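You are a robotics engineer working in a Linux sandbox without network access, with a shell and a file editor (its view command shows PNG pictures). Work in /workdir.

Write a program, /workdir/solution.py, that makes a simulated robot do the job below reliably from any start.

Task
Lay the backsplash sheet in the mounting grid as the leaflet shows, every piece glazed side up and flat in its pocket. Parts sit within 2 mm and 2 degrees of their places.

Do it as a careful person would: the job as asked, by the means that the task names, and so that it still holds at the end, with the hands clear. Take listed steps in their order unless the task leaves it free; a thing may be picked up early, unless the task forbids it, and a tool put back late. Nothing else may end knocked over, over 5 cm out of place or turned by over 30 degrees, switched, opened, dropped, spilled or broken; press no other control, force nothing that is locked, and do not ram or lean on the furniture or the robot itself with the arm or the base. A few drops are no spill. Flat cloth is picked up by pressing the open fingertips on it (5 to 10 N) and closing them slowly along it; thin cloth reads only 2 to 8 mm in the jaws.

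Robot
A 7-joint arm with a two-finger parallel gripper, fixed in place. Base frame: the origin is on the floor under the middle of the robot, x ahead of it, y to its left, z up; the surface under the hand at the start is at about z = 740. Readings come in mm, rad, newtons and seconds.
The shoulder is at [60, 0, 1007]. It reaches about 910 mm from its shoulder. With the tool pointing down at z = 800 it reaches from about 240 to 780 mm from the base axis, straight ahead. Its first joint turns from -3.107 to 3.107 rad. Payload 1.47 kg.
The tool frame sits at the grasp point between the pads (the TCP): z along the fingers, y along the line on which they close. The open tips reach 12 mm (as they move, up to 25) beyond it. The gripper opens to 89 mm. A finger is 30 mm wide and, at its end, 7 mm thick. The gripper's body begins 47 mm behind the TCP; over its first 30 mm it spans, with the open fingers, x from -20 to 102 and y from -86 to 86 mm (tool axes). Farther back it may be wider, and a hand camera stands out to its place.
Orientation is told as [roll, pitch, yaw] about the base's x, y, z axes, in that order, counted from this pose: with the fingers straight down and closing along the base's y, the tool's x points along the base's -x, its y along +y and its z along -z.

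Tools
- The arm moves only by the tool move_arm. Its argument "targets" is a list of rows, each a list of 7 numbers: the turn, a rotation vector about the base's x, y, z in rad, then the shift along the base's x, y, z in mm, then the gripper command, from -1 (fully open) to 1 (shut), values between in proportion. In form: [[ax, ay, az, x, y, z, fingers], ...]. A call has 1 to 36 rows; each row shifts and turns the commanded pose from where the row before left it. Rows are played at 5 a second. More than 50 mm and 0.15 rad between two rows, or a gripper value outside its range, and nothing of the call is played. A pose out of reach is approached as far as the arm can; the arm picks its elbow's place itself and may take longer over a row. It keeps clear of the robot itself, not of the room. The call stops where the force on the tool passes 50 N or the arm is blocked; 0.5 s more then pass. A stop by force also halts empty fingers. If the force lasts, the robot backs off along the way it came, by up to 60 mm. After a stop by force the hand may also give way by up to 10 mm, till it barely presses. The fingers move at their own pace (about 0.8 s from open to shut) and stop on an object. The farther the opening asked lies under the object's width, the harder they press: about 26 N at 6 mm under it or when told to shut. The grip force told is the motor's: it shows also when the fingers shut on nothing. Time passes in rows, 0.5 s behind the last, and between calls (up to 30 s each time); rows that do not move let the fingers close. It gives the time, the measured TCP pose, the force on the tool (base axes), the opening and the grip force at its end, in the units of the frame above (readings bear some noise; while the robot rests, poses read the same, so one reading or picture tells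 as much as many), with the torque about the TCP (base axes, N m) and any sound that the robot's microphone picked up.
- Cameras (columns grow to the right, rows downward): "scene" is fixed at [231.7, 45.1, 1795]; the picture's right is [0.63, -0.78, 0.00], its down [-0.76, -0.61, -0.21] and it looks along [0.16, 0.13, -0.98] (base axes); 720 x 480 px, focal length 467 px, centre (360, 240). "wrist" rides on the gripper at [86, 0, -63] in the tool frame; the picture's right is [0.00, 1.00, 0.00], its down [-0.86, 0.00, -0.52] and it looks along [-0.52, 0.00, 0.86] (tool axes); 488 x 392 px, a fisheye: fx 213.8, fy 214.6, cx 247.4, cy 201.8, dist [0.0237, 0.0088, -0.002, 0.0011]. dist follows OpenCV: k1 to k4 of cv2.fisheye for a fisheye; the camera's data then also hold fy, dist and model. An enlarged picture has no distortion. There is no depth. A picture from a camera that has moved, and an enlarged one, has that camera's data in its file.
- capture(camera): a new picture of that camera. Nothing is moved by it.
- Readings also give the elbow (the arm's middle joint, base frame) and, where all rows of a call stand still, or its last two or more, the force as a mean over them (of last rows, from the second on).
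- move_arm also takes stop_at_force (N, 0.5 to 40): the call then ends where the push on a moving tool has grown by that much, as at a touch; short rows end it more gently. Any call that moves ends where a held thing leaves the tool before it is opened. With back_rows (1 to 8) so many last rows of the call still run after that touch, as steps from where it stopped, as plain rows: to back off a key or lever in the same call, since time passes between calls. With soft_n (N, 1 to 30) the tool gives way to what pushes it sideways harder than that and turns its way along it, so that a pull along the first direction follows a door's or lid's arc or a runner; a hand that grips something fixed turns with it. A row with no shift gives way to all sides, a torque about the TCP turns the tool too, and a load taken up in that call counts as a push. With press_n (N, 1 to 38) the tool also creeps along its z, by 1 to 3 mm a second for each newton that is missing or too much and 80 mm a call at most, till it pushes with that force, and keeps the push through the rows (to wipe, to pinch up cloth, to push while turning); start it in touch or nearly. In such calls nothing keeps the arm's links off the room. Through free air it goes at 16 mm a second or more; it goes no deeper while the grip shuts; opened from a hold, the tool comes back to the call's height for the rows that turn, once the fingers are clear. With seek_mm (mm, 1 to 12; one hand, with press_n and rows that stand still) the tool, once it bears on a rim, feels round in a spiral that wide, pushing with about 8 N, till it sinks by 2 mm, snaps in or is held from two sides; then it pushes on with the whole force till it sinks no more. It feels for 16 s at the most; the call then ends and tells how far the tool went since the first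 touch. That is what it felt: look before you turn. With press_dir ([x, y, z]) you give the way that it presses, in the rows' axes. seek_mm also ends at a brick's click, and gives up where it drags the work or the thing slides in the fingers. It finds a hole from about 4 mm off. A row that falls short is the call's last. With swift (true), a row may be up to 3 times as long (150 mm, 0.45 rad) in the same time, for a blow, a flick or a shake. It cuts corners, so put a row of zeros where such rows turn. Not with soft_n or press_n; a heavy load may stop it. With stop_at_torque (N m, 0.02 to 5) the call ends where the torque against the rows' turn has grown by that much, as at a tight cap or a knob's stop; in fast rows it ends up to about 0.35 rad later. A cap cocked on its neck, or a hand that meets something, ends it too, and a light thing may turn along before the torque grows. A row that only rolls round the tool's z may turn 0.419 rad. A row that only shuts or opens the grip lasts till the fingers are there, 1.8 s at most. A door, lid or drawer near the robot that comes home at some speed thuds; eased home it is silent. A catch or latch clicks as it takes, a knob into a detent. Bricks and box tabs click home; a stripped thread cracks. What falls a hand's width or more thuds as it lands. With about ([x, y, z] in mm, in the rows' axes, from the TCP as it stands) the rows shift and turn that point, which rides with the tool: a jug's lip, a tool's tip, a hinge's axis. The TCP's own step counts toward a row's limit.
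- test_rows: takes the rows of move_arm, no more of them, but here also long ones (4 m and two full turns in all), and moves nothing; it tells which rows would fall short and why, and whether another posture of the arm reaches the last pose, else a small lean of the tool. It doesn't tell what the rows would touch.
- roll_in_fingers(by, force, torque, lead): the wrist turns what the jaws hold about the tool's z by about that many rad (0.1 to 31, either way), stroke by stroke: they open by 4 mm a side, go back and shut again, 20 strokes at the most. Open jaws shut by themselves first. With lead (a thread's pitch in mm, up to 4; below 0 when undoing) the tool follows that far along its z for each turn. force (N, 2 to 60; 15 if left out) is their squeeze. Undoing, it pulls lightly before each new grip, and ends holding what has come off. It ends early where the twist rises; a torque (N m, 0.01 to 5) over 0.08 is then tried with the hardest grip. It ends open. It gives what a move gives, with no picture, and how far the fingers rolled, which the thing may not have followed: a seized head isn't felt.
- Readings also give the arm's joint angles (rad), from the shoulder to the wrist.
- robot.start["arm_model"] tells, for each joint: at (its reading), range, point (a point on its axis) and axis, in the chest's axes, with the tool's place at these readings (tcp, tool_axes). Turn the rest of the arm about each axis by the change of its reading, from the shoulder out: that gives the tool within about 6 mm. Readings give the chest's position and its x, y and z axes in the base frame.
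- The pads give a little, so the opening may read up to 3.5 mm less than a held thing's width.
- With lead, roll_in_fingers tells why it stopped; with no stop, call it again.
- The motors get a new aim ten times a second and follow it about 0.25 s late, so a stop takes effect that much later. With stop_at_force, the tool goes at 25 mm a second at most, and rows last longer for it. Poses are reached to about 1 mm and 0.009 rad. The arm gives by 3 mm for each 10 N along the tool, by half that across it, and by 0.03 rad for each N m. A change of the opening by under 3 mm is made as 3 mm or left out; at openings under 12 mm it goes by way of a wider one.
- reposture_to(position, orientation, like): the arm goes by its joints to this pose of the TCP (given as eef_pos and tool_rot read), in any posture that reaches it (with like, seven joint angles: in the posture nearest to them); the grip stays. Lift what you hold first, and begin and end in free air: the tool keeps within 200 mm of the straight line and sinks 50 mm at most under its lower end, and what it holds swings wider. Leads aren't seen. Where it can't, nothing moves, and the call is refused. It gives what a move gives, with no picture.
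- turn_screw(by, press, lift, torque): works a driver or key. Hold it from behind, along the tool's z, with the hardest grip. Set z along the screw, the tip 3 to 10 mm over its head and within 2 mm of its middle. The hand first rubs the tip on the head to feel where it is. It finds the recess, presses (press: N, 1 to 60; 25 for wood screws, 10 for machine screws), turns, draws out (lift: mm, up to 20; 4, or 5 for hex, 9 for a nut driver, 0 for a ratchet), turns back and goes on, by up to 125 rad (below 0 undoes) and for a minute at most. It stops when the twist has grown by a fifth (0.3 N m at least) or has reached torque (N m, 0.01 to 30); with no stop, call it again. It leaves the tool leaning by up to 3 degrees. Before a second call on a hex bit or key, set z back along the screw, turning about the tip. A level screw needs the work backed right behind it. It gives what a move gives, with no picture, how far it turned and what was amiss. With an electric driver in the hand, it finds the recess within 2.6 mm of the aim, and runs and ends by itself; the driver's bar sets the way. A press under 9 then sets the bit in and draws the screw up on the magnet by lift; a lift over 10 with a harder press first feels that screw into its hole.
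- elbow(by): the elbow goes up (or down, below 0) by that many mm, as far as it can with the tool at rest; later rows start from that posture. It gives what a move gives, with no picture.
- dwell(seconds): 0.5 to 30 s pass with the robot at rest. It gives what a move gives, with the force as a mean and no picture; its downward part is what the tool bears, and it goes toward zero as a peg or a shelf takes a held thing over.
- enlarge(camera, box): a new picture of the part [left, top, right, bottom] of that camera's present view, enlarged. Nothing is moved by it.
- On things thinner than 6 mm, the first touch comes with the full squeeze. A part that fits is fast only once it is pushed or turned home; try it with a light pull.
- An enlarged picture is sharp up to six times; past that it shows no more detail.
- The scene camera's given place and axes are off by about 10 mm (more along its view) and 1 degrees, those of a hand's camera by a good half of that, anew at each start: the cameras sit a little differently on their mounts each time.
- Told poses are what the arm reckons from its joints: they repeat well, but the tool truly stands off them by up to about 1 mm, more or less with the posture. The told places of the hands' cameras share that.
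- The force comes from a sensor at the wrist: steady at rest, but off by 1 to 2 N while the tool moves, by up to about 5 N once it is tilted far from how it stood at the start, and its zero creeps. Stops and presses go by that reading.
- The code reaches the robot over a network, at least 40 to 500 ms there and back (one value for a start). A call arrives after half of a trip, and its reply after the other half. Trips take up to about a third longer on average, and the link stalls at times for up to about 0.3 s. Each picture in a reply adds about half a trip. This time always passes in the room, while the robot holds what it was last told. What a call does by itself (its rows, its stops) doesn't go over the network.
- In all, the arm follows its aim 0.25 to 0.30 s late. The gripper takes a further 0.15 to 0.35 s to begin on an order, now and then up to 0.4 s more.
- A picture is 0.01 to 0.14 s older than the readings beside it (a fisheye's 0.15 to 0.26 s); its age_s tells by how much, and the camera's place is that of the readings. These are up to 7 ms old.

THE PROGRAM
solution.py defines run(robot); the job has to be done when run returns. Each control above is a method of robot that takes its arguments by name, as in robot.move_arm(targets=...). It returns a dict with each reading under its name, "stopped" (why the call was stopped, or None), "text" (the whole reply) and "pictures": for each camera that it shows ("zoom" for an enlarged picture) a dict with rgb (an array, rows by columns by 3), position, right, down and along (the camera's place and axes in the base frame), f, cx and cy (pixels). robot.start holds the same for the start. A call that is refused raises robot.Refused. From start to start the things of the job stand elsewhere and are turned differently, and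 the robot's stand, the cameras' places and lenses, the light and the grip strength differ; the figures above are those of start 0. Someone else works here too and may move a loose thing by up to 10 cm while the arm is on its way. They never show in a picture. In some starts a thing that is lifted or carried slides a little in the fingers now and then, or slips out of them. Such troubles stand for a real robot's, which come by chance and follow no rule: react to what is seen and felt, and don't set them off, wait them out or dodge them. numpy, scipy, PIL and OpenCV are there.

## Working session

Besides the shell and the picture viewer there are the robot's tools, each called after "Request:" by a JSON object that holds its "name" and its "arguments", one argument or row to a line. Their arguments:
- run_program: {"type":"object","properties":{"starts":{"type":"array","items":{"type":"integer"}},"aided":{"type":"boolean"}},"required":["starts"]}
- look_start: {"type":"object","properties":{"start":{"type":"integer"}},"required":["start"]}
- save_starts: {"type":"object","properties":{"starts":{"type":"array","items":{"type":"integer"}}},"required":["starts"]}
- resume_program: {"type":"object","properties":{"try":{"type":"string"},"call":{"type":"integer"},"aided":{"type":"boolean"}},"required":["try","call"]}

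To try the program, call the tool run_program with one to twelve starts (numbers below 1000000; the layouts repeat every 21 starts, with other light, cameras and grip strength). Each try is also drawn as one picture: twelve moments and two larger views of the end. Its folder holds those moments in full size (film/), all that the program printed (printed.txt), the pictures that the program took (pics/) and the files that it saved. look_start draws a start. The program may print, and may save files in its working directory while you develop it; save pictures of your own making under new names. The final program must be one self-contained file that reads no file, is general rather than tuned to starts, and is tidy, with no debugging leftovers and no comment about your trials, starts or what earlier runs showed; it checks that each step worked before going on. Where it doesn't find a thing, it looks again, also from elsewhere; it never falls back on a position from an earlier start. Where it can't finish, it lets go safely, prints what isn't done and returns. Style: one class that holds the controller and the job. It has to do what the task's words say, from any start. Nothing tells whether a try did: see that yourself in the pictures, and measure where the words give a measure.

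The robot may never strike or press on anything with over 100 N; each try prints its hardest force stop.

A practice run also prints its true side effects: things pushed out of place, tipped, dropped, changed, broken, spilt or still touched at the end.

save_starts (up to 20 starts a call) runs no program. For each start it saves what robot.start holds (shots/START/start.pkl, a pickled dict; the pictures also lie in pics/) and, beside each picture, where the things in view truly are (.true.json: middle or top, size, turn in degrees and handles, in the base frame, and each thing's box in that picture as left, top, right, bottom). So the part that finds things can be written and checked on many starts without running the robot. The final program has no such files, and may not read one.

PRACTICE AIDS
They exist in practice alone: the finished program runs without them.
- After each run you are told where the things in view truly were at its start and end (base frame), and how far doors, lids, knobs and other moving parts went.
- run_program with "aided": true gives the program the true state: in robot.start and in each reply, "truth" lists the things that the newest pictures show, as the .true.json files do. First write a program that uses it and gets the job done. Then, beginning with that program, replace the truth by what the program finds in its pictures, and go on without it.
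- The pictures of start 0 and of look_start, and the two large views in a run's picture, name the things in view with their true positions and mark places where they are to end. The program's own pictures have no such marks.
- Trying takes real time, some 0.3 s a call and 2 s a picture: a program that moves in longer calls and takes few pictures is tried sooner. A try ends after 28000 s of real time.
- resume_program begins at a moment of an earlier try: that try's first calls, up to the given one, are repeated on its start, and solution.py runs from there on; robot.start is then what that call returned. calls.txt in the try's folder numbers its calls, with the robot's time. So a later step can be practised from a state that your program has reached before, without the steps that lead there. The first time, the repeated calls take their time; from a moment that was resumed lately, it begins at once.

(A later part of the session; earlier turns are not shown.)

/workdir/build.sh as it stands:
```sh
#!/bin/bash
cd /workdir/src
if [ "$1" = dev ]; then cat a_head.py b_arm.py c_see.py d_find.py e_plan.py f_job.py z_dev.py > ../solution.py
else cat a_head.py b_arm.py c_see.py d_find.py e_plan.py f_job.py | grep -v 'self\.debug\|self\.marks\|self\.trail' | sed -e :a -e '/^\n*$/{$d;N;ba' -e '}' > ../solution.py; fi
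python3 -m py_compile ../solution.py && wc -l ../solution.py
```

```bash
cd /workdir; ./build.sh; awk 'length>100{print FILENAME": "FNR": "length}' solution.py; cat src/a_head.py src/b_arm.py
```

```text
1680 ../solution.py
solution.py: 1093: 102
"""Lay a backsplash sheet in its mounting grid, guided by the wrist camera and by touch.

Lengths are in mm, angles in rad, and poses are 4 x 4 matrices in the base frame. A piece's frame
lies at its middle, x along its length and z out of its glazed face. The grid's frame lies at the
middle of the pocket floor, with y pointing away from the counter edge.
"""
from contextlib import suppress
from itertools import islice
from types import SimpleNamespace

import cv2
import numpy as np
from scipy.optimize import linprog
from scipy.spatial.transform import Rotation

# The sheet: the pieces' sizes, and the pockets (kind, x, y, turn) step by step as in the leaflet.
SIZES = {"trim": (204, 12, 12), "liner": (204, 16, 16), "teal": (100, 48, 10),
         "cream": (100, 48, 10), "red": (48, 48, 10), "amber": (48, 48, 10),
         "fallen": (204, 16, 16)}     # the liner lying on its side, with its back toward +y
BARS = ("trim", "liner", "fallen")
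BLACK = ("liner", "fallen")
BACK_THICKNESS = 3                    # of the pale, unglazed part
MIRRORED_RIMS = {"amber": (0.55, 0.28), "liner": (0.4, 0.28), "fallen": (0.4, 0.28)}  # width, error
ACROSS = np.pi / 2
STEPS = [[("trim", 0, 118, 0)],
         [("liner", 0, 100, 0)],
         [("teal", 52, 12, 0), ("teal", 0, -40, 0), ("teal", -52, -92, 0)],
         [("cream", -78, -14, ACROSS), ("cream", -26, 38, ACROSS), ("cream", 78, -66, ACROSS)],
         [("red", -78, 64, 0), ("red", 26, 64, 0), ("amber", 78, 64, 0), ("amber", 26, -92, 0)]]
GRID_SIZE = (232, 276, 12)
BOARD_SIZE = (244, 250, 12)
RIB_HEIGHT = 5
OUTER_RIBS = (104, 126, 104, 118)     # from the grid's middle, along +x, +y, -x and -y
FLOOR_SPOT = (30, 12)                 # an open spot of pocket floor near the grid's middle
LEAFLET_SIZE = (420, 193, 265)
LEAFLET_SLOPE = 0.35                  # how far its face recedes for each mm of height

# The robot.
SHOULDER = np.array([60.0, 0.0, 1007.0])
UPPER_ARM, FOREARM, WRIST_BACK, WRIST_ASIDE = 297.7, 351.2, 247.0, 76.0
FULL_OPENING = 89.2
FINGER_END = 7.0                      # how thick a finger is at its end
JAW_PLAY = 10.0                       # how much wider than a piece the jaws open
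PITCHES = [0] + [sign * 0.07 * step for step in range(1, 7) for sign in (1, -1)]
CLEARANCE = 10.0                      # under a piece that is carried
SEATED = 1.4                          # how far a piece may stand proud of its place
GRASPED = [                           # how a piece may sit in the jaws: handicap, reaches, leeway
    (0.0, (3, 2, 1.2), (1.5, 0.5, 0.2, 0.002, 0.003, 0.006))]
CARRIED = [                           # how it may have moved since; the pads hold it sideways
    (0.0, (3, 2, 1.2), (0.7, 0.05, 0.2, 0.002, 0.003, 0.001)),      # not at all
    (0.05, (6, 3, 2, 1.2), (0.4, 0.05, 4, 0.002, 0.003, 0.001)),    # slid down
    (0.17, (10, 5, 2, 1.2), (2, 0.05, 4, 0.002, 0.1, 0.001))]       # slid and tipped
TABLE_HEIGHT = 740.0                  # until it has been felt
TOOL_DOWN = np.diag([-1.0, 1.0, -1.0])
X, Y, Z = np.eye(3)
SIDES = (X, Y, -X, -Y)


def unit(v):
    return v / max(np.linalg.norm(v), 1e-9)


def wrap(angle):
    return (angle + np.pi) % (2 * np.pi) - np.pi


def ramp(value, low, high):
    """0 at low, 1 at high and linear between them."""
    return np.clip((value - low) / (high - low), 0, 1)


def turn(vector):
    return Rotation.from_rotvec(vector).as_matrix()


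def pose(place=(0, 0, 0), axes=np.eye(3)):
    result = np.eye(4)
    result[:3, :3], result[:3, 3] = axes, place
    return result


def level(x, y, z, yaw=0.0):
    return pose((x, y, z), turn(Z * yaw))


def inverse(frame):
    return np.linalg.inv(frame)


def put(frame, points):
    """Points given in a frame, as seen from outside it."""
    return np.asarray(points, float) @ frame[:3, :3].T + frame[:3, 3]


def offset(start, end):
    """The shift and the rotation vector from one pose to another, in the first one's axes."""
    change = inverse(start) @ end
    return np.r_[change[:3, 3], Rotation.from_matrix(change[:3, :3]).as_rotvec()]


def nudged(frame, change):
    return frame @ pose(change[:3], turn(change[3:]))


def moved(frame, shift):
    return pose(shift) @ frame


def bearing(point):
    """The direction from the shoulder to a point, seen from above."""
    return np.arctan2(point[1] - SHOULDER[1], point[0] - SHOULDER[0])


def heading(angle):
    return np.array([np.cos(angle), np.sin(angle), 0.0])


def yaw_of(frame):
    return np.arctan2(frame[1, 0], frame[0, 0])


def tilt_of(frame):
    return np.arccos(min(abs(frame[2, 2]), 1.0))


def lattice(xs, ys, zs):
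    return np.stack(np.meshgrid(xs, ys, zs, indexing="ij"), -1).reshape(-1, 3).astype(float)


def corners(size):
    return lattice(*[(-side / 2, side / 2) for side in size])


class SheetLayer:
    """Finds the grid and the pieces, and lays the pieces one by one."""

    def __init__(self, robot):
        self.robot = robot
        self.troubles = (RuntimeError, ValueError, robot.Refused)
        self.reading = robot.start
        self.bias = np.zeros(3)                     # of the tool's readings against the camera's
        self.aim = self.hand                        # the commanded pose
        self.jaws = self.reading["opening"]         # the commanded opening
        self.mount = np.eye(4)                      # the camera's true pose in its told one
        self.cast = np.array([0.1, 0.13])           # the tones of a grey thing
        self.table = TABLE_HEIGHT
        self.first_view = self.view_of(robot.start["pictures"]["wrist"])
        self.camera = inverse(self.hand) @ self.first_view.told
        self.grid = None
        self.leaflet, self.boards, self.loose = [], [], []
        self.held = None
        self.centres = []                           # where between the jaws held pieces were seen
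        self.slides = []                            # from where and which way pieces were slid
        self.visits = []                            # where pieces lay when they were tackled
        self.false_leads = []                       # pieces that weren't there at a closer look
        self.trail = []
        self.pockets = [SimpleNamespace(kind=kind, place=level(x, y, SIZES[kind][2] / 2, angle),
                                        filled=False, blocked=False)
                        for step in STEPS for kind, x, y, angle in step]

    # ------------------------------------------------------------------ the hand's shape

    @property
    def hand(self):
        """The measured pose of the tool."""
        axes = Rotation.from_euler("xyz", self.reading["tool_rot"]).as_matrix()
        return pose(self.reading["eef_pos"] - self.bias, axes @ TOOL_DOWN)

    @staticmethod
    def tip(opening):
        """How far the fingertips stand beyond the TCP."""
        return np.sqrt(55 ** 2 - (opening / 2 - 9) ** 2) - 30

    def finger_boxes(self, hand, opening):
        """The pads and the links behind them, as boxes."""
        tip, boxes = self.tip(opening), []
        for side in (-1, 1):
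            boxes.append((hand @ pose((0, side * (opening / 2 + 6.5), tip - 20)), (32, 14, 42)))
            boxes.append((hand @ pose((0, side * (opening / 2 + 24), tip - 66)), (42, 46, 64)))
        return boxes

    def finger_points(self, opening):
        """Points on the fingers' ends, in the tool frame."""
        xs, tip, inner = np.linspace(-15, 15, 5), self.tip(opening), opening / 2
        return np.vstack([lattice(xs, (inner + out, -inner - out), [tip - back])
                          for out, back in ((0, 0), (3.5, 0), (FINGER_END, 0), (10, 10), (14, 25))])

    def shut_tips(self, hand):
        """The corners of the shut fingers' end face."""
        return put(hand, lattice((-15, 15), (-FINGER_END, FINGER_END), [self.tip(0)]))

    def hand_points(self, opening):
        """Points on the fingers, their links, the camera and the wrist, in the tool frame."""
        links = opening / 2 + 42
        return np.vstack([self.finger_points(opening),
                          lattice((-20, 20), (-links, links), (-40, -80)),
                          lattice((70, 106), (-22, 22), (-44, -88)),
                          lattice((-45, 0, 45), (-45, 0, 45), (-80, -150, -240))])

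    @staticmethod
    def posed(place, facing, lean=np.zeros(3)):
        """A tool pose, from the direction that the camera stands out in and a lean from upright."""
        return pose(place, turn(lean) @ turn(Z * (facing + np.pi)) @ TOOL_DOWN)

    @staticmethod
    def unposed(hand):
        """Place, facing and lean of a tool pose; the facing stays within the wrist's travel."""
        axis = np.cross(-Z, hand[:3, 2])
        lean = unit(axis) * np.arctan2(np.linalg.norm(axis), -hand[2, 2])
        ahead = bearing(hand[:3, 3])
        return np.r_[hand[:3, 3], ahead + wrap(yaw_of(turn(-lean) @ hand[:3, :3]) - ahead), lean]

    def wrist_centre(self, hand):
        """Where the forearm ends for a tool pose, from the shoulder."""
        out, along = heading(bearing(hand[:3, 3])), hand[:3, 2]
        aside = unit(out - along * (out @ along))
        return hand[:3, 3] - WRIST_BACK * along - WRIST_ASIDE * aside - SHOULDER

    def twist(self, hand):
        """How far the last joint is turned from its middle."""
        return bearing(hand[:3, 3]) - self.unposed(hand)[3]

    def within_reach(self, hand, spare=4.0):
        return (np.linalg.norm(self.wrist_centre(hand)) < UPPER_ARM + FOREARM - spare
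                and np.hypot(*hand[:2, 3]) > 260 and abs(self.twist(hand)) < 2.5)

    def clears_leaflet(self, hand, opening, load=np.zeros((0, 3)), margin=4.0):
        """Whether the hand, and points that it carries, stay off the leaflet."""
        points = put(hand, np.vstack([self.hand_points(opening), load]))
        return all((np.abs(put(inverse(frame), points)) - size / 2).max(1).min() > margin
                   for frame, size in self.leaflet)

    # ------------------------------------------------------------------ moving

    def between(self, start, end, stride=45.0):
        """Poses a row apart that lead from one pose to another."""
        first = self.unposed(start)
        change = self.unposed(end) - first
        angle = abs(change[3]) + np.linalg.norm(change[4:])
        count = int(np.ceil(max(np.linalg.norm(change[:3]) / stride, angle / 0.13, 1e-3)))
        states = first + np.outer(np.arange(1, count + 1) / count, change)
        return [self.posed(state[:3], state[3], state[4:]) for state in states]

    def follow(self, *stations, stride=45.0, rest=1, **options):
        """Move through poses, pausing at each; returns whether the last one was reached."""
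        path = [self.aim]
        for number, station in enumerate(stations, 1):
            path += self.between(path[-1], station, stride)
            path += [station] * (rest if number == len(stations) else 1)
        grip = float(np.clip(1 - 2 * self.jaws / FULL_OPENING, -1, 1))
        for first in range(0, len(path) - 1, 36):
            part = path[first:first + 37]
            rows = [[*Rotation.from_matrix(b[:3, :3] @ a[:3, :3].T).as_rotvec().tolist(),
                     *(b[:3, 3] - a[:3, 3]).tolist(), grip] for a, b in zip(part, part[1:])]
            self.reading = self.robot.move_arm(targets=rows, **options)
            if self.reading["stopped"] or "out of reach" in self.reading["text"]:
                self.aim = self.hand
                if self.held and "left the tool" in self.reading["text"]:
                    raise RuntimeError(f"the {self.held.kind} piece has slipped out")
                return False
            self.aim = self.hand if "press_n" in options else part[-1]
        return True

    def go(self, *stations, **options):
        """Move where nothing should be met."""
        if not self.follow(*stations, **options):
            raise RuntimeError(self.reading["stopped"] or "a pose was out of reach")

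    def set_jaws(self, opening):
        self.jaws = opening
        self.go(self.aim)

    def reposture(self, hand):
        """Go to a pose by the joints, into the posture with the elbow up and straight behind it."""
        wrist, ahead = self.wrist_centre(hand), bearing(hand[:3, 3])
        span = min(np.linalg.norm(wrist), UPPER_ARM + FOREARM - 1)
        elbow = np.arccos((UPPER_ARM ** 2 + FOREARM ** 2 - span ** 2) / (2 * UPPER_ARM * FOREARM))
        rise = np.arccos((UPPER_ARM ** 2 + span ** 2 - FOREARM ** 2) / (2 * UPPER_ARM * span))
        second = np.arctan2(np.hypot(*wrist[:2]), wrist[2]) - rise - 0.177
        fourth = np.pi + 0.4 - elbow
        sixth = np.pi - second - fourth - np.arcsin(heading(ahead) @ hand[:3, 2])
        angles = Rotation.from_matrix(hand[:3, :3] @ TOOL_DOWN).as_euler("xyz")
        try:
            self.reading = self.robot.reposture_to(
                position=hand[:3, 3].tolist(), orientation=angles.tolist(),
                like=np.array([ahead, second, 0, fourth, 0, sixth, self.twist(hand)]).tolist())
            self.aim = self.hand if self.reading["stopped"] else hand
        except self.robot.Refused:
            self.follow(hand)

    def holding(self):
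        return self.held is not None and self.reading["opening"] > SIZES[self.held.kind][1] - 4

    def load(self):
        """Points on the held piece, in the tool frame."""
        if self.held is None:
            return np.zeros((0, 3))
        return put(self.held.in_hand, self.footprint(self.held.kind, 25))

    def lifted(self, hand, height):
        """The pose raised until the fingers and their load are at a height; drawn in if need be."""
        lowest = put(hand, np.vstack([self.finger_points(self.jaws), self.load()]))[:, 2].min()
        hand = moved(hand, Z * max(height - lowest, 0))
        inward = -heading(bearing(hand[:3, 3]))
        for _ in range(20):
            if np.linalg.norm(self.wrist_centre(hand)) > UPPER_ARM + FOREARM - 2:
                hand = moved(hand, inward * 4)
        return hand

    def travel(self, goal, **options):
        """Go over everything that lies on the table and round the leaflet to a pose."""
        load, stride = self.load(), 30.0 if self.held else 45.0
        if self.held:
            swept = [put(hand, load) for hand in [self.aim] + self.between(self.aim, goal, 15.0)]
            height = self.ground(np.vstack(swept), self.boxes(), 30).max() + CLEARANCE
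        else:
            height = self.table + 55
        start, end = self.lifted(self.aim, height), self.lifted(goal, height)
        middle = (self.unposed(start) + self.unposed(end)) / 2
        middle = self.posed(middle[:3], middle[3], middle[4:])
        inward = -heading(bearing(middle[:3, 3]))
        routes = [[start, end]]
        routes += [[start, moved(middle, inward * way), end] for way in (40, -40, 80, -80)]
        routes += [[start, moved(start, inward * way), moved(end, inward * way), end]
                   for way in (40, 80, 130)]
        for route in routes:
            route = [self.lifted(hand, height) for hand in route]
            path = [hand for a, b in zip(route, route[1:]) for hand in self.between(a, b, stride)]
            if all(np.hypot(*hand[:2, 3]) > 250 and self.clears_leaflet(hand, self.jaws, load, 2.0)
                   for hand in path):
                break
        else:
            raise RuntimeError("no way round the leaflet")
        stations = route + [goal]
        distinct = [b for a, b in zip([self.aim] + stations, stations)
                    if np.abs(a - b).max() > 1e-3]
        self.go(*(distinct or [goal]), stride=stride, **options)

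    def settle(self, goal, tolerances):
        """Come down on a pose, again with a corrected aim until the joints stick close to it.

        Returns False if something is in the way.
        """
        aim = goal
        for _ in range(5):
            met = not self.follow(aim @ pose(-Z * 6), aim, stride=6.0, stop_at_force=5)
            miss = offset(self.hand, goal)
            self.trail.append(miss)
            if met and miss[2] > 1:
                return False
            if np.all(np.abs(miss) < tolerances):
                break
            aim = nudged(aim, miss * 0.8)
        return True

    def touch(self, distance, force=2.0):
        """Move straight down until something is felt; returns whether it was."""
        return not self.follow(moved(self.aim, -Z * distance), stride=1.0, rest=0,
                               stop_at_force=force)

    def capture(self):
        """A wide picture of what lies round the hand and its load."""
        view = self.view_of(self.robot.capture(camera="wrist")["pictures"]["wrist"])
        if self.held:
            view.blockers.append((self.hand @ self.held.in_hand, np.add(SIZES[self.held.kind], 4)))
        return view

    def close_up(self, points):
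        """An enlarged picture that takes in some points."""
        wide = SimpleNamespace(told=self.hand @ self.camera, lens=self.first_view.lens)
        pixels, size = self.project(wide, points), self.first_view.rgb.shape[1::-1]
        low = np.clip(pixels.min(0), 0, np.subtract(size, 40))
        high = np.clip(pixels.max(0), low + 40, size)
        reply = self.robot.enlarge(camera="wrist", box=[int(v) for v in (*low, *high)])
        return self.view_of(reply["pictures"]["zoom"])

    def viewpoint(self, points, height, facing=None, aside=0.0):
        """A tool pose from which the camera looks down on some points from a height."""
        middle = points.mean(0)
        ahead = bearing(middle)
        facings = [ahead + angle for angle in (0, 0.8, -0.8, 1.6, -1.6)]
        for back in (0, 30, 60, 100, 150):
            for angle in ([] if facing is None else [facing]) + facings:
                for lean in (0.0, 0.1, 0.2, 0.3):
                    hand = self.posed(np.zeros(3), angle, lean * heading(ahead - np.pi / 2))
                    behind = max(0, ((points - middle) @ heading(angle)).max() - 0.25 * height)
                    eye = (middle + Z * height + behind * heading(angle) - back * heading(ahead)
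                           + aside * heading(angle + np.pi / 2))
                    hand = moved(hand, eye - put(hand, self.camera[:3, 3]))
                    if self.within_reach(hand) and self.clears_leaflet(hand, self.jaws,
                                                                       self.load(), 8.0):
                        return hand
        raise RuntimeError("no place to look from")
```

```bash
cd /workdir; cat src/f_job.py
```

```text
    # ------------------------------------------------------------------ getting to know the bench

    def grid_outline(self, margin=20):
        return put(self.grid, corners((GRID_SIZE[0] + 2 * margin, GRID_SIZE[1] + 2 * margin, 0)))

    def overlook(self, point, facing, height):
        """Move the camera high over a point, tipped up so that it looks nearly straight down."""
        hand = self.posed(np.zeros(3), facing, 0.2 * heading(facing - np.pi / 2))
        eye = np.r_[point[:2], self.table + height]
        hand = moved(hand, eye - put(hand, self.camera[:3, 3]))
        return self.lifted(hand, 0)

    def search_grid(self):
        """Look round from high up until the grid is seen from right above it."""
        ahead = bearing(self.hand[:3, 3])
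        for swing in (0, 0.6, -0.6, 1.2, -1.2):
            point = SHOULDER + 540 * heading(ahead + swing)
            for _ in range(3):
                self.reposture(self.overlook(point, bearing(point), 440))
                view = self.capture()
                self.measure_cast(view)
                self.grid = self.spot_grid(view)
                if self.grid is None:
                    break
                if np.linalg.norm(self.grid[:2, 3] - point[:2]) < 120:
                    return
                point = self.grid[:3, 3]
        raise RuntimeError("the mounting grid isn't to be seen")

    def calibrate(self, views):
        """Fit the grid, and how the camera sits on the hand, to pictures from different poses."""
        self.grid, agreement = self.fit_grid(views, self.grid, (24, 12, 5, 3, 2),
                                             mount_leeway=[5, 5, 8, 0.012, 0.012, 0.012])
        if agreement < 0.8:
            raise RuntimeError("the pictures of the grid don't agree")

    def match_readings(self, views):
        """Make the tool's readings agree with the camera's, from pictures that face all ways."""
        gaps = np.array([offset(view.hand, view.told @ inverse(self.camera)) for view in views])
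        slopes = np.vstack([np.c_[view.hand[:2, :3].T, np.eye(3)] for view in views])
        change = np.linalg.lstsq(slopes, gaps[:, :3].ravel(), rcond=None)[0]
        self.bias = self.bias - np.r_[change[:2], 0]
        self.camera = pose(change[2:], turn(gaps[:, 3:].mean(0))) @ self.camera
        self.debug = self.bias, self.camera[:3, 3]

    def learn_bench(self):
        """Find the grid, calibrate the camera on it, survey the bench and feel its height."""
        self.mount, views = np.eye(4), []
        self.search_grid()
        facing = yaw_of(self.grid) + np.pi / 2
        for x, angle in ((0, 0), (70, 1.5), (-70, -1.5)):
            self.go(self.overlook(put(self.grid, (x, -10, 0)), facing + angle, 360), rest=2)
            views.append(self.close_up(self.grid_outline(30)))
            self.calibrate(views)
        self.survey()

        self.jaws = 0.0
        for side in (-1, 1):
            spot = put(self.grid, (side * FLOOR_SPOT[0], FLOOR_SPOT[1], self.tip(0) + 35))
            self.travel(self.posed(spot, facing - side * 1.5), rest=2)
            views.append(self.capture())
            if not self.track_grid(views[-1]):
                raise RuntimeError("the grid has been moved")
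        self.go(moved(self.aim, -Z * 27), stop_at_force=4)
        if not self.touch(16):
            raise RuntimeError("the grid's floor wasn't felt")
        error = Z * (self.hand[2, 3] - self.tip(0) - self.grid[2, 3])
        self.go(moved(self.aim, Z * 70), rest=2)
        views.append(self.capture())
        if not self.track_grid(views[-1]):
            raise RuntimeError("the grid has been moved")
        self.table += error[2]
        self.grid = moved(self.grid, error)
        self.boards = [(moved(frame, error), size) for frame, size in self.boards]
        self.calibrate(views)
        self.match_readings(views)

    def prepare(self):
        for _ in range(4):
            try:
                return self.learn_bench()
            except self.troubles as trouble:
                print(f"Looking again: {trouble}")
                self.follow(self.lifted(self.aim, self.table + 280))
        raise RuntimeError("the grid couldn't be made out")

    def track_grid(self, *views, reaches=(5, 2.5, 1.5)):
        """Refine the grid's pose in pictures; returns whether the grid is still there."""
        frame, agreement = self.fit_grid(views, self.grid, reaches, (3, 3, 1e-3, 1e-5, 1e-5, 0.02),
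                                         blockers=self.piece_boxes())
        self.debug = (offset(self.grid, frame), agreement)
        if agreement > 0.55:
            self.grid = frame
        return agreement > 0.55

    def refind_grid(self):
        """Look for the grid where it may have been moved to, from higher and higher up."""
        last = self.grid
        for height in (190, 260, 370):
            self.travel(self.viewpoint(put(last, corners((100, 100, 0))), height), rest=2)
            view = self.capture()
            self.grid = self.spot_grid(view)
            if self.grid is not None and self.track_grid(view, reaches=(12, 5, 2.5, 1.5)):
                return
            self.grid = last
        raise RuntimeError("the grid isn't where it was")

    def survey(self, shift=np.zeros(3)):
        """Look over the bench from three places and note the leaflet, boards and loose pieces."""
        facing, views = yaw_of(self.grid) + np.pi / 2, []
        xs = (300, 0, -300) if put(inverse(self.grid), self.hand[:3, 3])[0] > 0 else (-300, 0, 300)
        for x in xs:
            point = put(self.grid, shift + (x, 10, 0))
            self.travel(self.overlook(point, facing, 375), rest=2)
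            span = level(*self.eye_now()[:2], self.table, facing)
            views.append(self.close_up(put(span, lattice((-290, 270), (-190, 190), [0]))))
        if not self.track_grid(views[1], reaches=(8, 4, 2.5)):
            self.refind_grid()
        self.leaflet = self.find_leaflet(views) or self.leaflet
        self.boards = self.find_boards(views)
        self.loose, pieces = [], self.find_pieces(views)
        for piece in pieces:
            piece.frame = self.resting(piece.kind, piece.frame, self.boxes())
        self.loose = pieces

    def eye_now(self):
        return put(self.hand, self.camera[:3, 3])

    # ------------------------------------------------------------------ one piece

    def outline(self, kind, frame, margin):
        return put(frame, corners(np.add(SIZES[kind], (2 * margin, 2 * margin, 0))))

    def look_at(self, kind, frame, facing=None, aside=0.0):
        """A close picture of a piece from above."""
        height = 140 + 0.15 * SIZES[kind][0]
        self.travel(self.viewpoint(self.outline(kind, frame, 6), height, facing, aside), rest=2)
        return self.close_up(self.outline(kind, frame, 16))

    def locate(self, piece, views, reaches):
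        """Fit a loose piece: flat on what is under it if that suits the pictures, else freely."""
        length, width, height = SIZES[piece.kind]
        frame, agreement = self.fit_piece(views, piece.kind, piece.frame, reaches,
                                          (10, 10, 6, 0.25 if width > 20 else 0.06, 0.25, 0.3))
        self.debug = [frame, agreement]
        under = self.ground(put(frame, self.footprint(piece.kind, 10)), self.boxes(piece), -2.0)
        levels = set(np.round(under, 1))
        if np.any(np.isclose(under, self.grid[2, 3] + RIB_HEIGHT)):
            levels.add(self.grid[2, 3])
        free, needed = frame, agreement - 0.15
        slope = abs(free[2, 0]) if piece.kind in BARS else tilt_of(free)
        for z in levels:
            close = slope < 0.17 and abs(z + height / 2 - free[2, 3]) < 3 + length / 50
            if close or agreement < 0.85:
                flat = level(*free[:2, 3], z + height / 2, yaw_of(free))
                flat, support = self.fit_piece(views, piece.kind, flat, (4, 2, 1.2),
                                               (3, 3, 0.15, 1e-4, 1e-4, 0.05))
                self.debug += [z, support]
                if support > (needed if close else max(needed, agreement + 0.1)):
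                    frame, agreement, needed = flat, support, support
        underside = put(frame, self.footprint(piece.kind, 10))
        laid = self.ground(underside, self.laid_boxes(), -3.0)
        if agreement < 0.62 or np.any((laid > self.table) & (laid > underside[:, 2] + 6)):
            self.false_leads.append(piece)
            raise RuntimeError(f"the {piece.kind} piece isn't where it was seen")
        if piece.kind in BARS:                      # the jaws will undo any roll
            frame = frame @ pose(axes=turn(-X * np.arctan2(frame[2, 1], frame[2, 2])))
        piece.frame = frame

    def examine(self, piece, pocket):
        """Look closely at a loose piece, also from both sides if one look may mislead."""
        grip = self.plan_grip(piece, piece.frame, [0], pocket)
        facing = None if grip is None else self.unposed(piece.frame @ grip)[3]
        self.jaws = SIZES[piece.kind][1] + JAW_PLAY
        views = [self.look_at(piece.kind, piece.frame, facing)]
        self.locate(piece, views, (12, 6, 3, 1.5))
        if tilt_of(piece.frame) > 0.01 or self.over_grid(piece.frame, 30) or piece.kind in BARS:
            facing = self.unposed(self.hand)[3]
            views += [self.look_at(piece.kind, piece.frame, facing, aside) for aside in (45, -45)]
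            if piece.kind == "liner":
                self.check_side(piece, views)
            self.locate(piece, views, (8, 4, 2.5, 1.5))
        return views

    def check_side(self, piece, views):
        """Note it if the liner lies on its side."""
        lying = self.resting(piece.kind, piece.frame, self.boxes(piece))
        for spin in self.spins(piece.kind):
            frame, agreement = self.fit_piece(views, "fallen", lying @ spin, (8, 4, 2.5, 1.5),
                                              (10, 10, 6, 0.06, 0.25, 0.3))
            if agreement > 0.6 and self.shows_back(views, frame):
                piece.kind, piece.frame = "fallen", frame

    def bring_fingers(self, hand):
        """Shut the fingers and bring them a little way over a pose."""
        self.jaws = 0.0
        near = np.linalg.norm(self.aim[:2, 3] - hand[:2, 3]) < 30
        turning = abs(self.twist(hand) - self.twist(self.aim)) > 0.3
        (self.go if near and not turning else self.travel)(moved(hand, Z * 20))

    def feel(self, kind, frame, spot, shift=np.zeros(3), give=0.0):
        """Touch a spot of a piece, which may give way by so much, with the shut fingers.

        Returns how much higher the spot was than thought, or None if nothing was felt.
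        """
        facing = None if shift.any() else self.unposed(self.aim)[3]
        hand = self.plan_press(frame, spot, shift, facing)
        if hand is None:
            raise RuntimeError(f"the {kind} piece is out of reach")
        self.bring_fingers(hand)
        if self.follow(moved(hand, Z * 7), stop_at_force=4, rest=0) and not self.touch(13 + give):
            return None
        return (self.shut_tips(self.hand) - self.shut_tips(hand))[:, 2].mean()

    def drag(self, force, shift, stride=4.0):
        """Press on what the fingers touch, carry it along and rise."""
        pressing = dict(press_n=force, press_dir=[0, 0, -1], stop_at_force=force + 10)
        self.follow(self.aim, rest=2, **pressing)
        self.follow(moved(self.aim, shift), stride=stride, **pressing)
        self.go(moved(self.aim, Z * 20), stride=10.0)

    def push(self, start, end):
        """Come down beside a piece, push it until the fingers truly stand at a pose, and rise."""
        self.bring_fingers(start)
        way = unit(end[:3, 3] - start[:3, 3])
        free = self.settle(start, (2, 1, 0.6, 0.02, 0.02, 0.03))
        for _ in range(4):
            missing = (end[:3, 3] - self.hand[:3, 3]) @ way
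            if free and missing > 0.4:
                free = self.follow(moved(self.aim, way * missing), stride=2.0, stop_at_force=5)
        self.go(moved(self.aim, Z * 20 - way * 2), stride=10.0)

    def slide(self, piece):
        """Slide a piece to where it can be taken; returns False if there is no such place."""
        plan = self.plan_slide(piece)
        if plan is None:
            return False
        spot, goal = plan
        shift = (goal[:3, 3] - piece.frame[:3, 3]) * (1, 1, 0)
        self.slides.append((piece.frame[:3, 3], unit(shift)))
        give = max(self.headroom(put(piece.frame, [spot * (1, 1, -1)]), self.boxes(piece), 0), 0)
        if self.feel(piece.kind, piece.frame, spot, shift, give) is None:
            raise RuntimeError(f"the {piece.kind} piece wasn't felt")
        self.drag(5, shift)
        piece.frame = goal
        return True

    def roll_over(self, piece):
        """Roll the fallen liner onto its back, with a pad's rubber edge just past its middle."""
        _, width, height = SIZES[piece.kind]
        self.jaws = width + 14
        spot = put(piece.frame, (0, 2 - self.jaws / 2, height / 2 + self.tip(self.jaws) + 3))
        hands = [self.posed(spot, yaw_of(piece.frame @ spin)) for spin in self.spins(piece.kind)]
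        hand = min(hands, key=lambda hand: abs(self.twist(hand)))
        self.travel(moved(hand, Z * 10))
        if not (self.settle(hand, (3, 0.6, 1, 0.02, 0.02, 0.03)) and self.touch(6)):
            raise RuntimeError("the liner wasn't felt")
        self.drag(5, piece.frame[:3, 1] * (width + 1), stride=2.0)
        piece.frame = moved(piece.frame, piece.frame[:3, 1] * 0.6 * width)

    def approach(self, piece, grip):
        """Bring the open jaws over a piece."""
        self.jaws = SIZES[piece.kind][1] + JAW_PLAY
        above = piece.frame @ grip @ pose(-Z * 25)
        if np.linalg.norm(offset(self.aim, above) * (1, 1, 1, 100, 100, 100)) > 10:
            self.travel(above, rest=2)

    def pick(self, piece, grip):
        """Take a piece and lift it off."""
        kind, width = piece.kind, SIZES[piece.kind][1]
        self.approach(piece, grip)
        if not self.settle(piece.frame @ grip, (1.5, 1.0, 0.45, 0.012, 0.012, 0.02)):
            raise RuntimeError(f"something is in the way of taking the {kind} piece")
        self.set_jaws(max(width - 8, 0))
        if abs(self.reading["opening"] - width + 1) > 3:
            raise RuntimeError(f"the jaws missed the {kind} piece")
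        self.loose = [other for other in self.loose if other is not piece]
        self.held = piece
        piece.in_hand = self.squared(inverse(self.hand) @ piece.frame)
        self.check_hold(GRASPED)
        self.centres.append(piece.in_hand[1, 3])
        piece.in_hand[1, 3] = np.median(self.centres)
        self.go(moved(self.aim, Z * 6), stride=6.0)

    def squared(self, in_hand):
        """A piece's pose in the hand once the pads have centred it and laid its sides flat."""
        across = in_hand[:3, :2] @ np.round(in_hand[1, :2])
        result = pose(axes=turn(np.cross(across, Y)) @ in_hand[:3, :3])
        return moved(result, (in_hand[0, 3], np.median(self.centres or [0]), in_hand[2, 3]))

    def check_hold(self, holds):
        """Measure how the held piece sits in the fingers, where it may have slid."""
        piece = self.held
        if not self.holding():
            raise RuntimeError(f"the {piece.kind} piece has slipped out")
        view = self.close_up(self.outline(piece.kind, self.hand @ piece.in_hand, 14))
        hand = view.told @ inverse(self.camera)     # steadier than the tool's own reading
        before = hand @ piece.in_hand
        if piece.kind not in BARS:
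            view.blockers = []
        order = [0, 1, 2, 3, 4, 5] if abs(piece.in_hand[1, 1]) > 0.7 else [1, 0, 2, 4, 3, 5]
        best = 0.4
        self.debug = []
        for handicap, reaches, leeway in holds:
            frame, agreement = self.fit_piece([view], piece.kind, before, reaches,
                                              np.take(leeway, order))
            score = agreement - handicap - 0.08 * abs(offset(before, frame)[order[0]])
            self.debug += [offset(before, frame)[order][[0, 2, 4]] * (1, 1, 57.3), score]
            if score > best:
                best, piece.in_hand = score, inverse(hand) @ frame

    def let_go(self):
        """Open just enough and rise off the piece, which is loose again until it is checked."""
        piece, self.held = self.held, None
        self.set_jaws(SIZES[piece.kind][1] + JAW_PLAY)
        self.go(moved(self.aim, Z * 20), stride=10.0, rest=0)
        return piece

    def hover(self, place):
        """The tool pose that holds the piece just over a place, or None if there is none."""
        way = self.placing(self.held.kind, self.held.in_hand, place)
        if way is None:
            return None
        hand = way[1] @ inverse(self.held.in_hand)
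        return self.lifted(hand, self.ground(put(hand, self.load()), self.boxes(), 12).max() + 6)

    def rim_viewpoint(self, hand):
        """A tool pose near another, from which the camera sees the grid's rim on its own side."""
        way = heading(self.unposed(hand)[3])
        rim = (self.grid_outline(0) @ way).max()
        missing = max(rim - 25 - put(hand, self.camera[:3, 3]) @ way, 0)
        for rise in (0, 30, 60):
            spot = moved(hand, way * max(missing - 0.4 * rise, 0))
            height = self.ground(put(spot, self.load()), self.boxes(), 30).max() + CLEARANCE
            spot = self.lifted(spot, height + rise)
            if self.within_reach(spot, 1.0) and self.clears_leaflet(spot, self.jaws, self.load()):
                return spot
        return self.lifted(hand, self.table + 110)

    def line_up(self, pocket):
        """Bring the held piece over its pocket by sight; returns the tool's pose for laying it."""
        for _ in range(4):
            above = self.hover(self.grid @ pocket.place)
            if above is None:
                return None
            self.travel(self.rim_viewpoint(above), rest=2)
            views = [self.capture()]
            if self.track_grid(*views):
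                self.travel(above, rest=2)
                self.check_hold(CARRIED)
                views.append(self.capture())
            if len(views) == 1 or not self.track_grid(*views):
                self.refind_grid()
                continue
            way = self.placing(self.held.kind, self.held.in_hand, self.grid @ pocket.place)
            if way is None:
                return None
            goal = way[1] @ inverse(self.held.in_hand)
            if np.linalg.norm(offset(self.hand, goal)[:2]) < 15:
                return goal
        raise RuntimeError("the pocket couldn't be lined up")

    def insert(self, pocket):
        """Lower the held piece into its pocket as far as the fingers can go with it."""
        length, width, _ = SIZES[self.held.kind]
        fingers = np.vstack([self.finger_points(width + play) for play in (0, JAW_PLAY)])
        tolerances = (0.4, 0.4, 0.7, 0.02, 0.01, 0.6 / length)
        for _ in range(3):
            goal = self.line_up(pocket)
            if goal is None:
                return False
            bottom = put(goal, self.load())[:, 2].min() - self.grid[2, 3]
            room = self.headroom(put(goal, fingers), self.grid_boxes() + self.laid_boxes(), 0.5)
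            lowest = max(-bottom - 8, 0.5 - room)
            ready = max(RIB_HEIGHT + 1.5 - bottom, lowest)
            if not self.settle(moved(goal, Z * ready), tolerances):
                self.settle(moved(goal, Z * (ready + 4)), tolerances)
            met = self.touch(self.hand[2, 3] - goal[2, 3] - lowest, 4.0)
            miss = self.hand[:3, 3] - goal[:3, 3]
            self.debug = (offset(goal, self.hand), met, lowest, 'try', _)
            if bottom + miss[2] < RIB_HEIGHT - 1.5 or not met and np.hypot(*miss[:2]) < 1.1:
                break
        pocket.blocked = met and bottom + miss[2] > max(RIB_HEIGHT, bottom + lowest) + 2.5
        if pocket.blocked:
            raise RuntimeError(f"something lies in the pocket for the {pocket.kind} piece")
        return True

    def set_down(self):
        """Put the held piece on the nearest free spot of a board."""
        piece, boxes = self.held, self.boxes()
        now = self.hand @ piece.in_hand
        steps = lattice(range(-100, 101, 20), range(-100, 101, 20), [0])
        spots = [spot for frame, _ in self.boards for spot in put(frame, steps)]
        for spot in sorted(spots, key=lambda spot: np.linalg.norm(spot - now[:3, 3])):
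            for angle in np.radians([0, 30, -30, 60, -60, 90]):
                place = self.lies_well(piece.kind, level(*spot, yaw_of(now) + angle), boxes)
                above = None if place is None else self.hover(place)
                if above is not None:
                    self.travel(above)
                    self.touch(40, 3.0)
                    piece.frame = place
                    self.loose.append(self.let_go())
                    return
        raise RuntimeError(f"no free spot for the {piece.kind} piece")

    def shows(self, view, kind, frame):
        """Whether a piece's face has the colour of its glaze in a picture."""
        points = self.face_points(kind, frame)
        rgb = self.sample(view, points)[self.visible(view, points)]
        self.debug = len(rgb) and self.glaze_measure(view, kind, frame)(rgb).mean()
        return len(rgb) > 0 and self.glaze_measure(view, kind, frame)(rgb).mean() > 0.35

    def confirm(self, pocket):
        """Feel and see that a piece lies flat in its pocket; work it in with a fingertip if not."""
        kind = pocket.kind
        for nudges_left in range(2 if kind in BARS else 4, -1, -1):
            place = self.grid @ pocket.place
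            proud = self.feel(kind, place, Z * SIZES[kind][2] / 2)
            self.go(moved(self.aim, Z * 15), stride=15.0, rest=0)
            pocket.blocked = proud is not None and proud > SEATED
            if proud is None or proud < -2.5:
                break
            facing = self.unposed(self.hand)[3]
            if not pocket.blocked:
                return any(self.shows(self.look_at(kind, place, facing, aside), kind, place)
                           for aside in (0, 60, -60))
            view = self.look_at(kind, place, facing)
            frame, agreement = self.fit_piece(
                [view], kind, moved(place, Z * proud), (8, 4, 2.5, 1.5), (4, 4, 3, 0.1, 0.05, 0.05),
                self.piece_boxes())
            if (agreement < 0.55 or not nudges_left or proud > RIB_HEIGHT + 3
                    or not self.track_grid(self.capture())):
                break
            self.work_in(kind, frame, self.grid @ pocket.place)
        return False

    def work_in(self, kind, frame, place):
        """Bring a piece that lies on the ribs over its pocket.

        It is pushed if there is room for that, else dragged by the part that the rib holds up.
        """
        push = self.plan_push(kind, frame, place)
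        if push or kind in BARS:
            for start, end in [push] if push else self.plan_side_pushes(kind, place):
                self.push(start, end)
            return
        flat, home = level(*frame[:3, 3], yaw_of(frame)), (place - frame)[:3, 3] * (1, 1, 0)
        raised = min(SIDES, key=lambda side: home @ flat[:3, :3] @ side)
        spot = raised * np.maximum(np.divide(SIZES[kind], 2) - 24, 0) + Z * SIZES[kind][2] / 2
        stroke = home + 8 * unit(home)
        if self.feel(kind, flat, spot, stroke) is not None:
            self.drag(9, stroke)

    # ------------------------------------------------------------------ the job

    def choose(self, pocket):
        """The piece to go on with: whatever lies over the pocket, else the handiest of its kind."""
        place = self.grid @ pocket.place
        pieces = [piece for piece in self.loose if self.covers(
            pocket.kind, place, put(piece.frame, self.footprint(piece.kind, 8)), 0).any()]
        if pocket.blocked and not pieces:
            pieces = [SimpleNamespace(kind=pocket.kind, frame=moved(place, Z * 3), score=0)]
        pocket.blocked = False
        pieces = pieces or [piece for piece in self.loose if piece.kind == pocket.kind]
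        if not pieces:
            raise RuntimeError(f"no loose {pocket.kind} piece is in sight")
        return max(pieces, key=lambda piece: piece.frame[2, 3] / 20 + 2 * piece.score
                   - np.linalg.norm(piece.frame[:3, 3] - SHOULDER) / 300)

    def attempt(self, pocket):
        """One go at filling a pocket, at clearing it, or at making a piece easier to take."""
        kind, felt_proud, piece = pocket.kind, pocket.blocked, self.choose(pocket)
        views = self.examine(piece, pocket)
        if piece.kind == "fallen":
            return self.set_upright(piece)
        if piece.kind != kind:
            return self.relocate(piece, self.carry_aside, self.slide)
        self.visits.append(piece.frame[:3, 3])
        visits = np.sum(np.linalg.norm(self.visits - piece.frame[:3, 3], axis=1) < 8)
        usable = PITCHES if kind in BARS else PITCHES[:3]
        grip = self.plan_grip(piece, piece.frame, usable, pocket) if visits % 3 else None
        home = self.pocket_at(kind, piece.frame, 10)
        if home and home.kind == kind and not home.filled:
            proud = offset(self.grid @ home.place, piece.frame)[2]
            if proud < RIB_HEIGHT + 2 if grip is None else proud < SEATED and not felt_proud:
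                self.loose = [other for other in self.loose if other is not piece]
                return self.sign_off(home)
        if grip is not None:
            self.approach(piece, grip)
            views.append(self.close_up(self.outline(kind, piece.frame, 10)))
            self.locate(piece, views, (4, 2.5, 1.5))
            if not self.can_take(kind, piece.frame @ grip, self.boxes(piece)):
                grip = self.plan_grip(piece, piece.frame, usable, pocket)
        if grip is None:
            return self.relocate(piece, self.slide, self.carry_aside)
        self.pick(piece, grip)
        if not self.insert(pocket):
            return self.set_down()
        self.let_go()
        return self.sign_off(pocket)

    def sign_off(self, pocket):
        pocket.filled = self.confirm(pocket)
        if not pocket.filled:
            raise RuntimeError(f"the {pocket.kind} piece didn't go into its pocket")

    def carry_aside(self, piece):
        """Take a piece in any way and put it on a free spot; returns False if there is no grip."""
        grip = self.plan_grip(piece, piece.frame, PITCHES)
        if grip is not None:
            self.pick(piece, grip)
            self.set_down()
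        return grip is not None

    @staticmethod
    def relocate(piece, *means):
        """Bring a piece elsewhere by the first means that suits it."""
        if not any(way(piece) for way in means):
            raise RuntimeError(f"the {piece.kind} piece can't be taken as it lies")

    def set_upright(self, piece):
        """One step toward turning the fallen liner glazed side up; then it is looked at anew."""
        if self.lies_well(piece.kind, piece.frame, self.boxes(piece)) is not None:
            self.roll_over(piece)
        else:
            self.relocate(piece, self.carry_aside, self.slide)
        piece.kind = "liner"

    def free_hand(self):
        """After a mishap: put down what is still held, and rise."""
        if self.holding():
            with suppress(*self.troubles):
                self.set_down()
        holding, self.held = self.holding(), None
        if holding:
            self.touch(60, 3.0)
        self.jaws = min(max(self.jaws, self.reading["opening"] + JAW_PLAY), FULL_OPENING)
        self.follow(self.aim, self.lifted(self.aim, self.table + 70))

    def fill(self, pocket):
        """Fill a pocket; after each mishap the bench is looked over anew, from other places."""
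        lost = False
        for number in range(12):
            try:
                if lost:
                    self.survey(45 * heading(2.4 * number))
                if abs(self.reading["joint angles"][2]) > 0.6:
                    self.go(self.lifted(self.aim, self.table + 120))
                    self.reposture(self.aim)
                lost = False
                self.attempt(pocket)
            except self.troubles as trouble:
                print(f"Looking again: {trouble}")
                self.free_hand()
                lost = True
            if pocket.filled:
                return
        raise RuntimeError(f"a {pocket.kind} piece couldn't be laid")

    def inspect(self):
        """Look over the whole sheet; returns whether every piece is still in its pocket."""
        facing, doubtful = yaw_of(self.grid) + np.pi / 2, self.pockets
        for x in (0, 110, -110):
            self.travel(self.overlook(put(self.grid, (x, -10, 0)), facing, 320), rest=2)
            view = self.close_up(self.grid_outline(30))
            if not self.track_grid(view):
                self.refind_grid()
            doubtful = [p for p in doubtful if not self.shows(view, p.kind, self.grid @ p.place)]
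            if not doubtful:
                return True
        for pocket in doubtful:
            pocket.filled = False
        return False

    def run(self):
        try:
            self.prepare()
            for _ in range(3):
                for pocket in self.pockets:
                    if not pocket.filled:
                        self.fill(pocket)
                if self.inspect():
                    break
                self.survey()
        except self.troubles as trouble:
            print(f"Stopped: {trouble}")
        self.free_hand()
        missing = [pocket.kind for pocket in self.pockets if not pocket.filled]
        print(f"Not laid: {', '.join(missing)}" if missing else "The sheet is laid.")


def run(robot):
    SheetLayer(robot).run()
```

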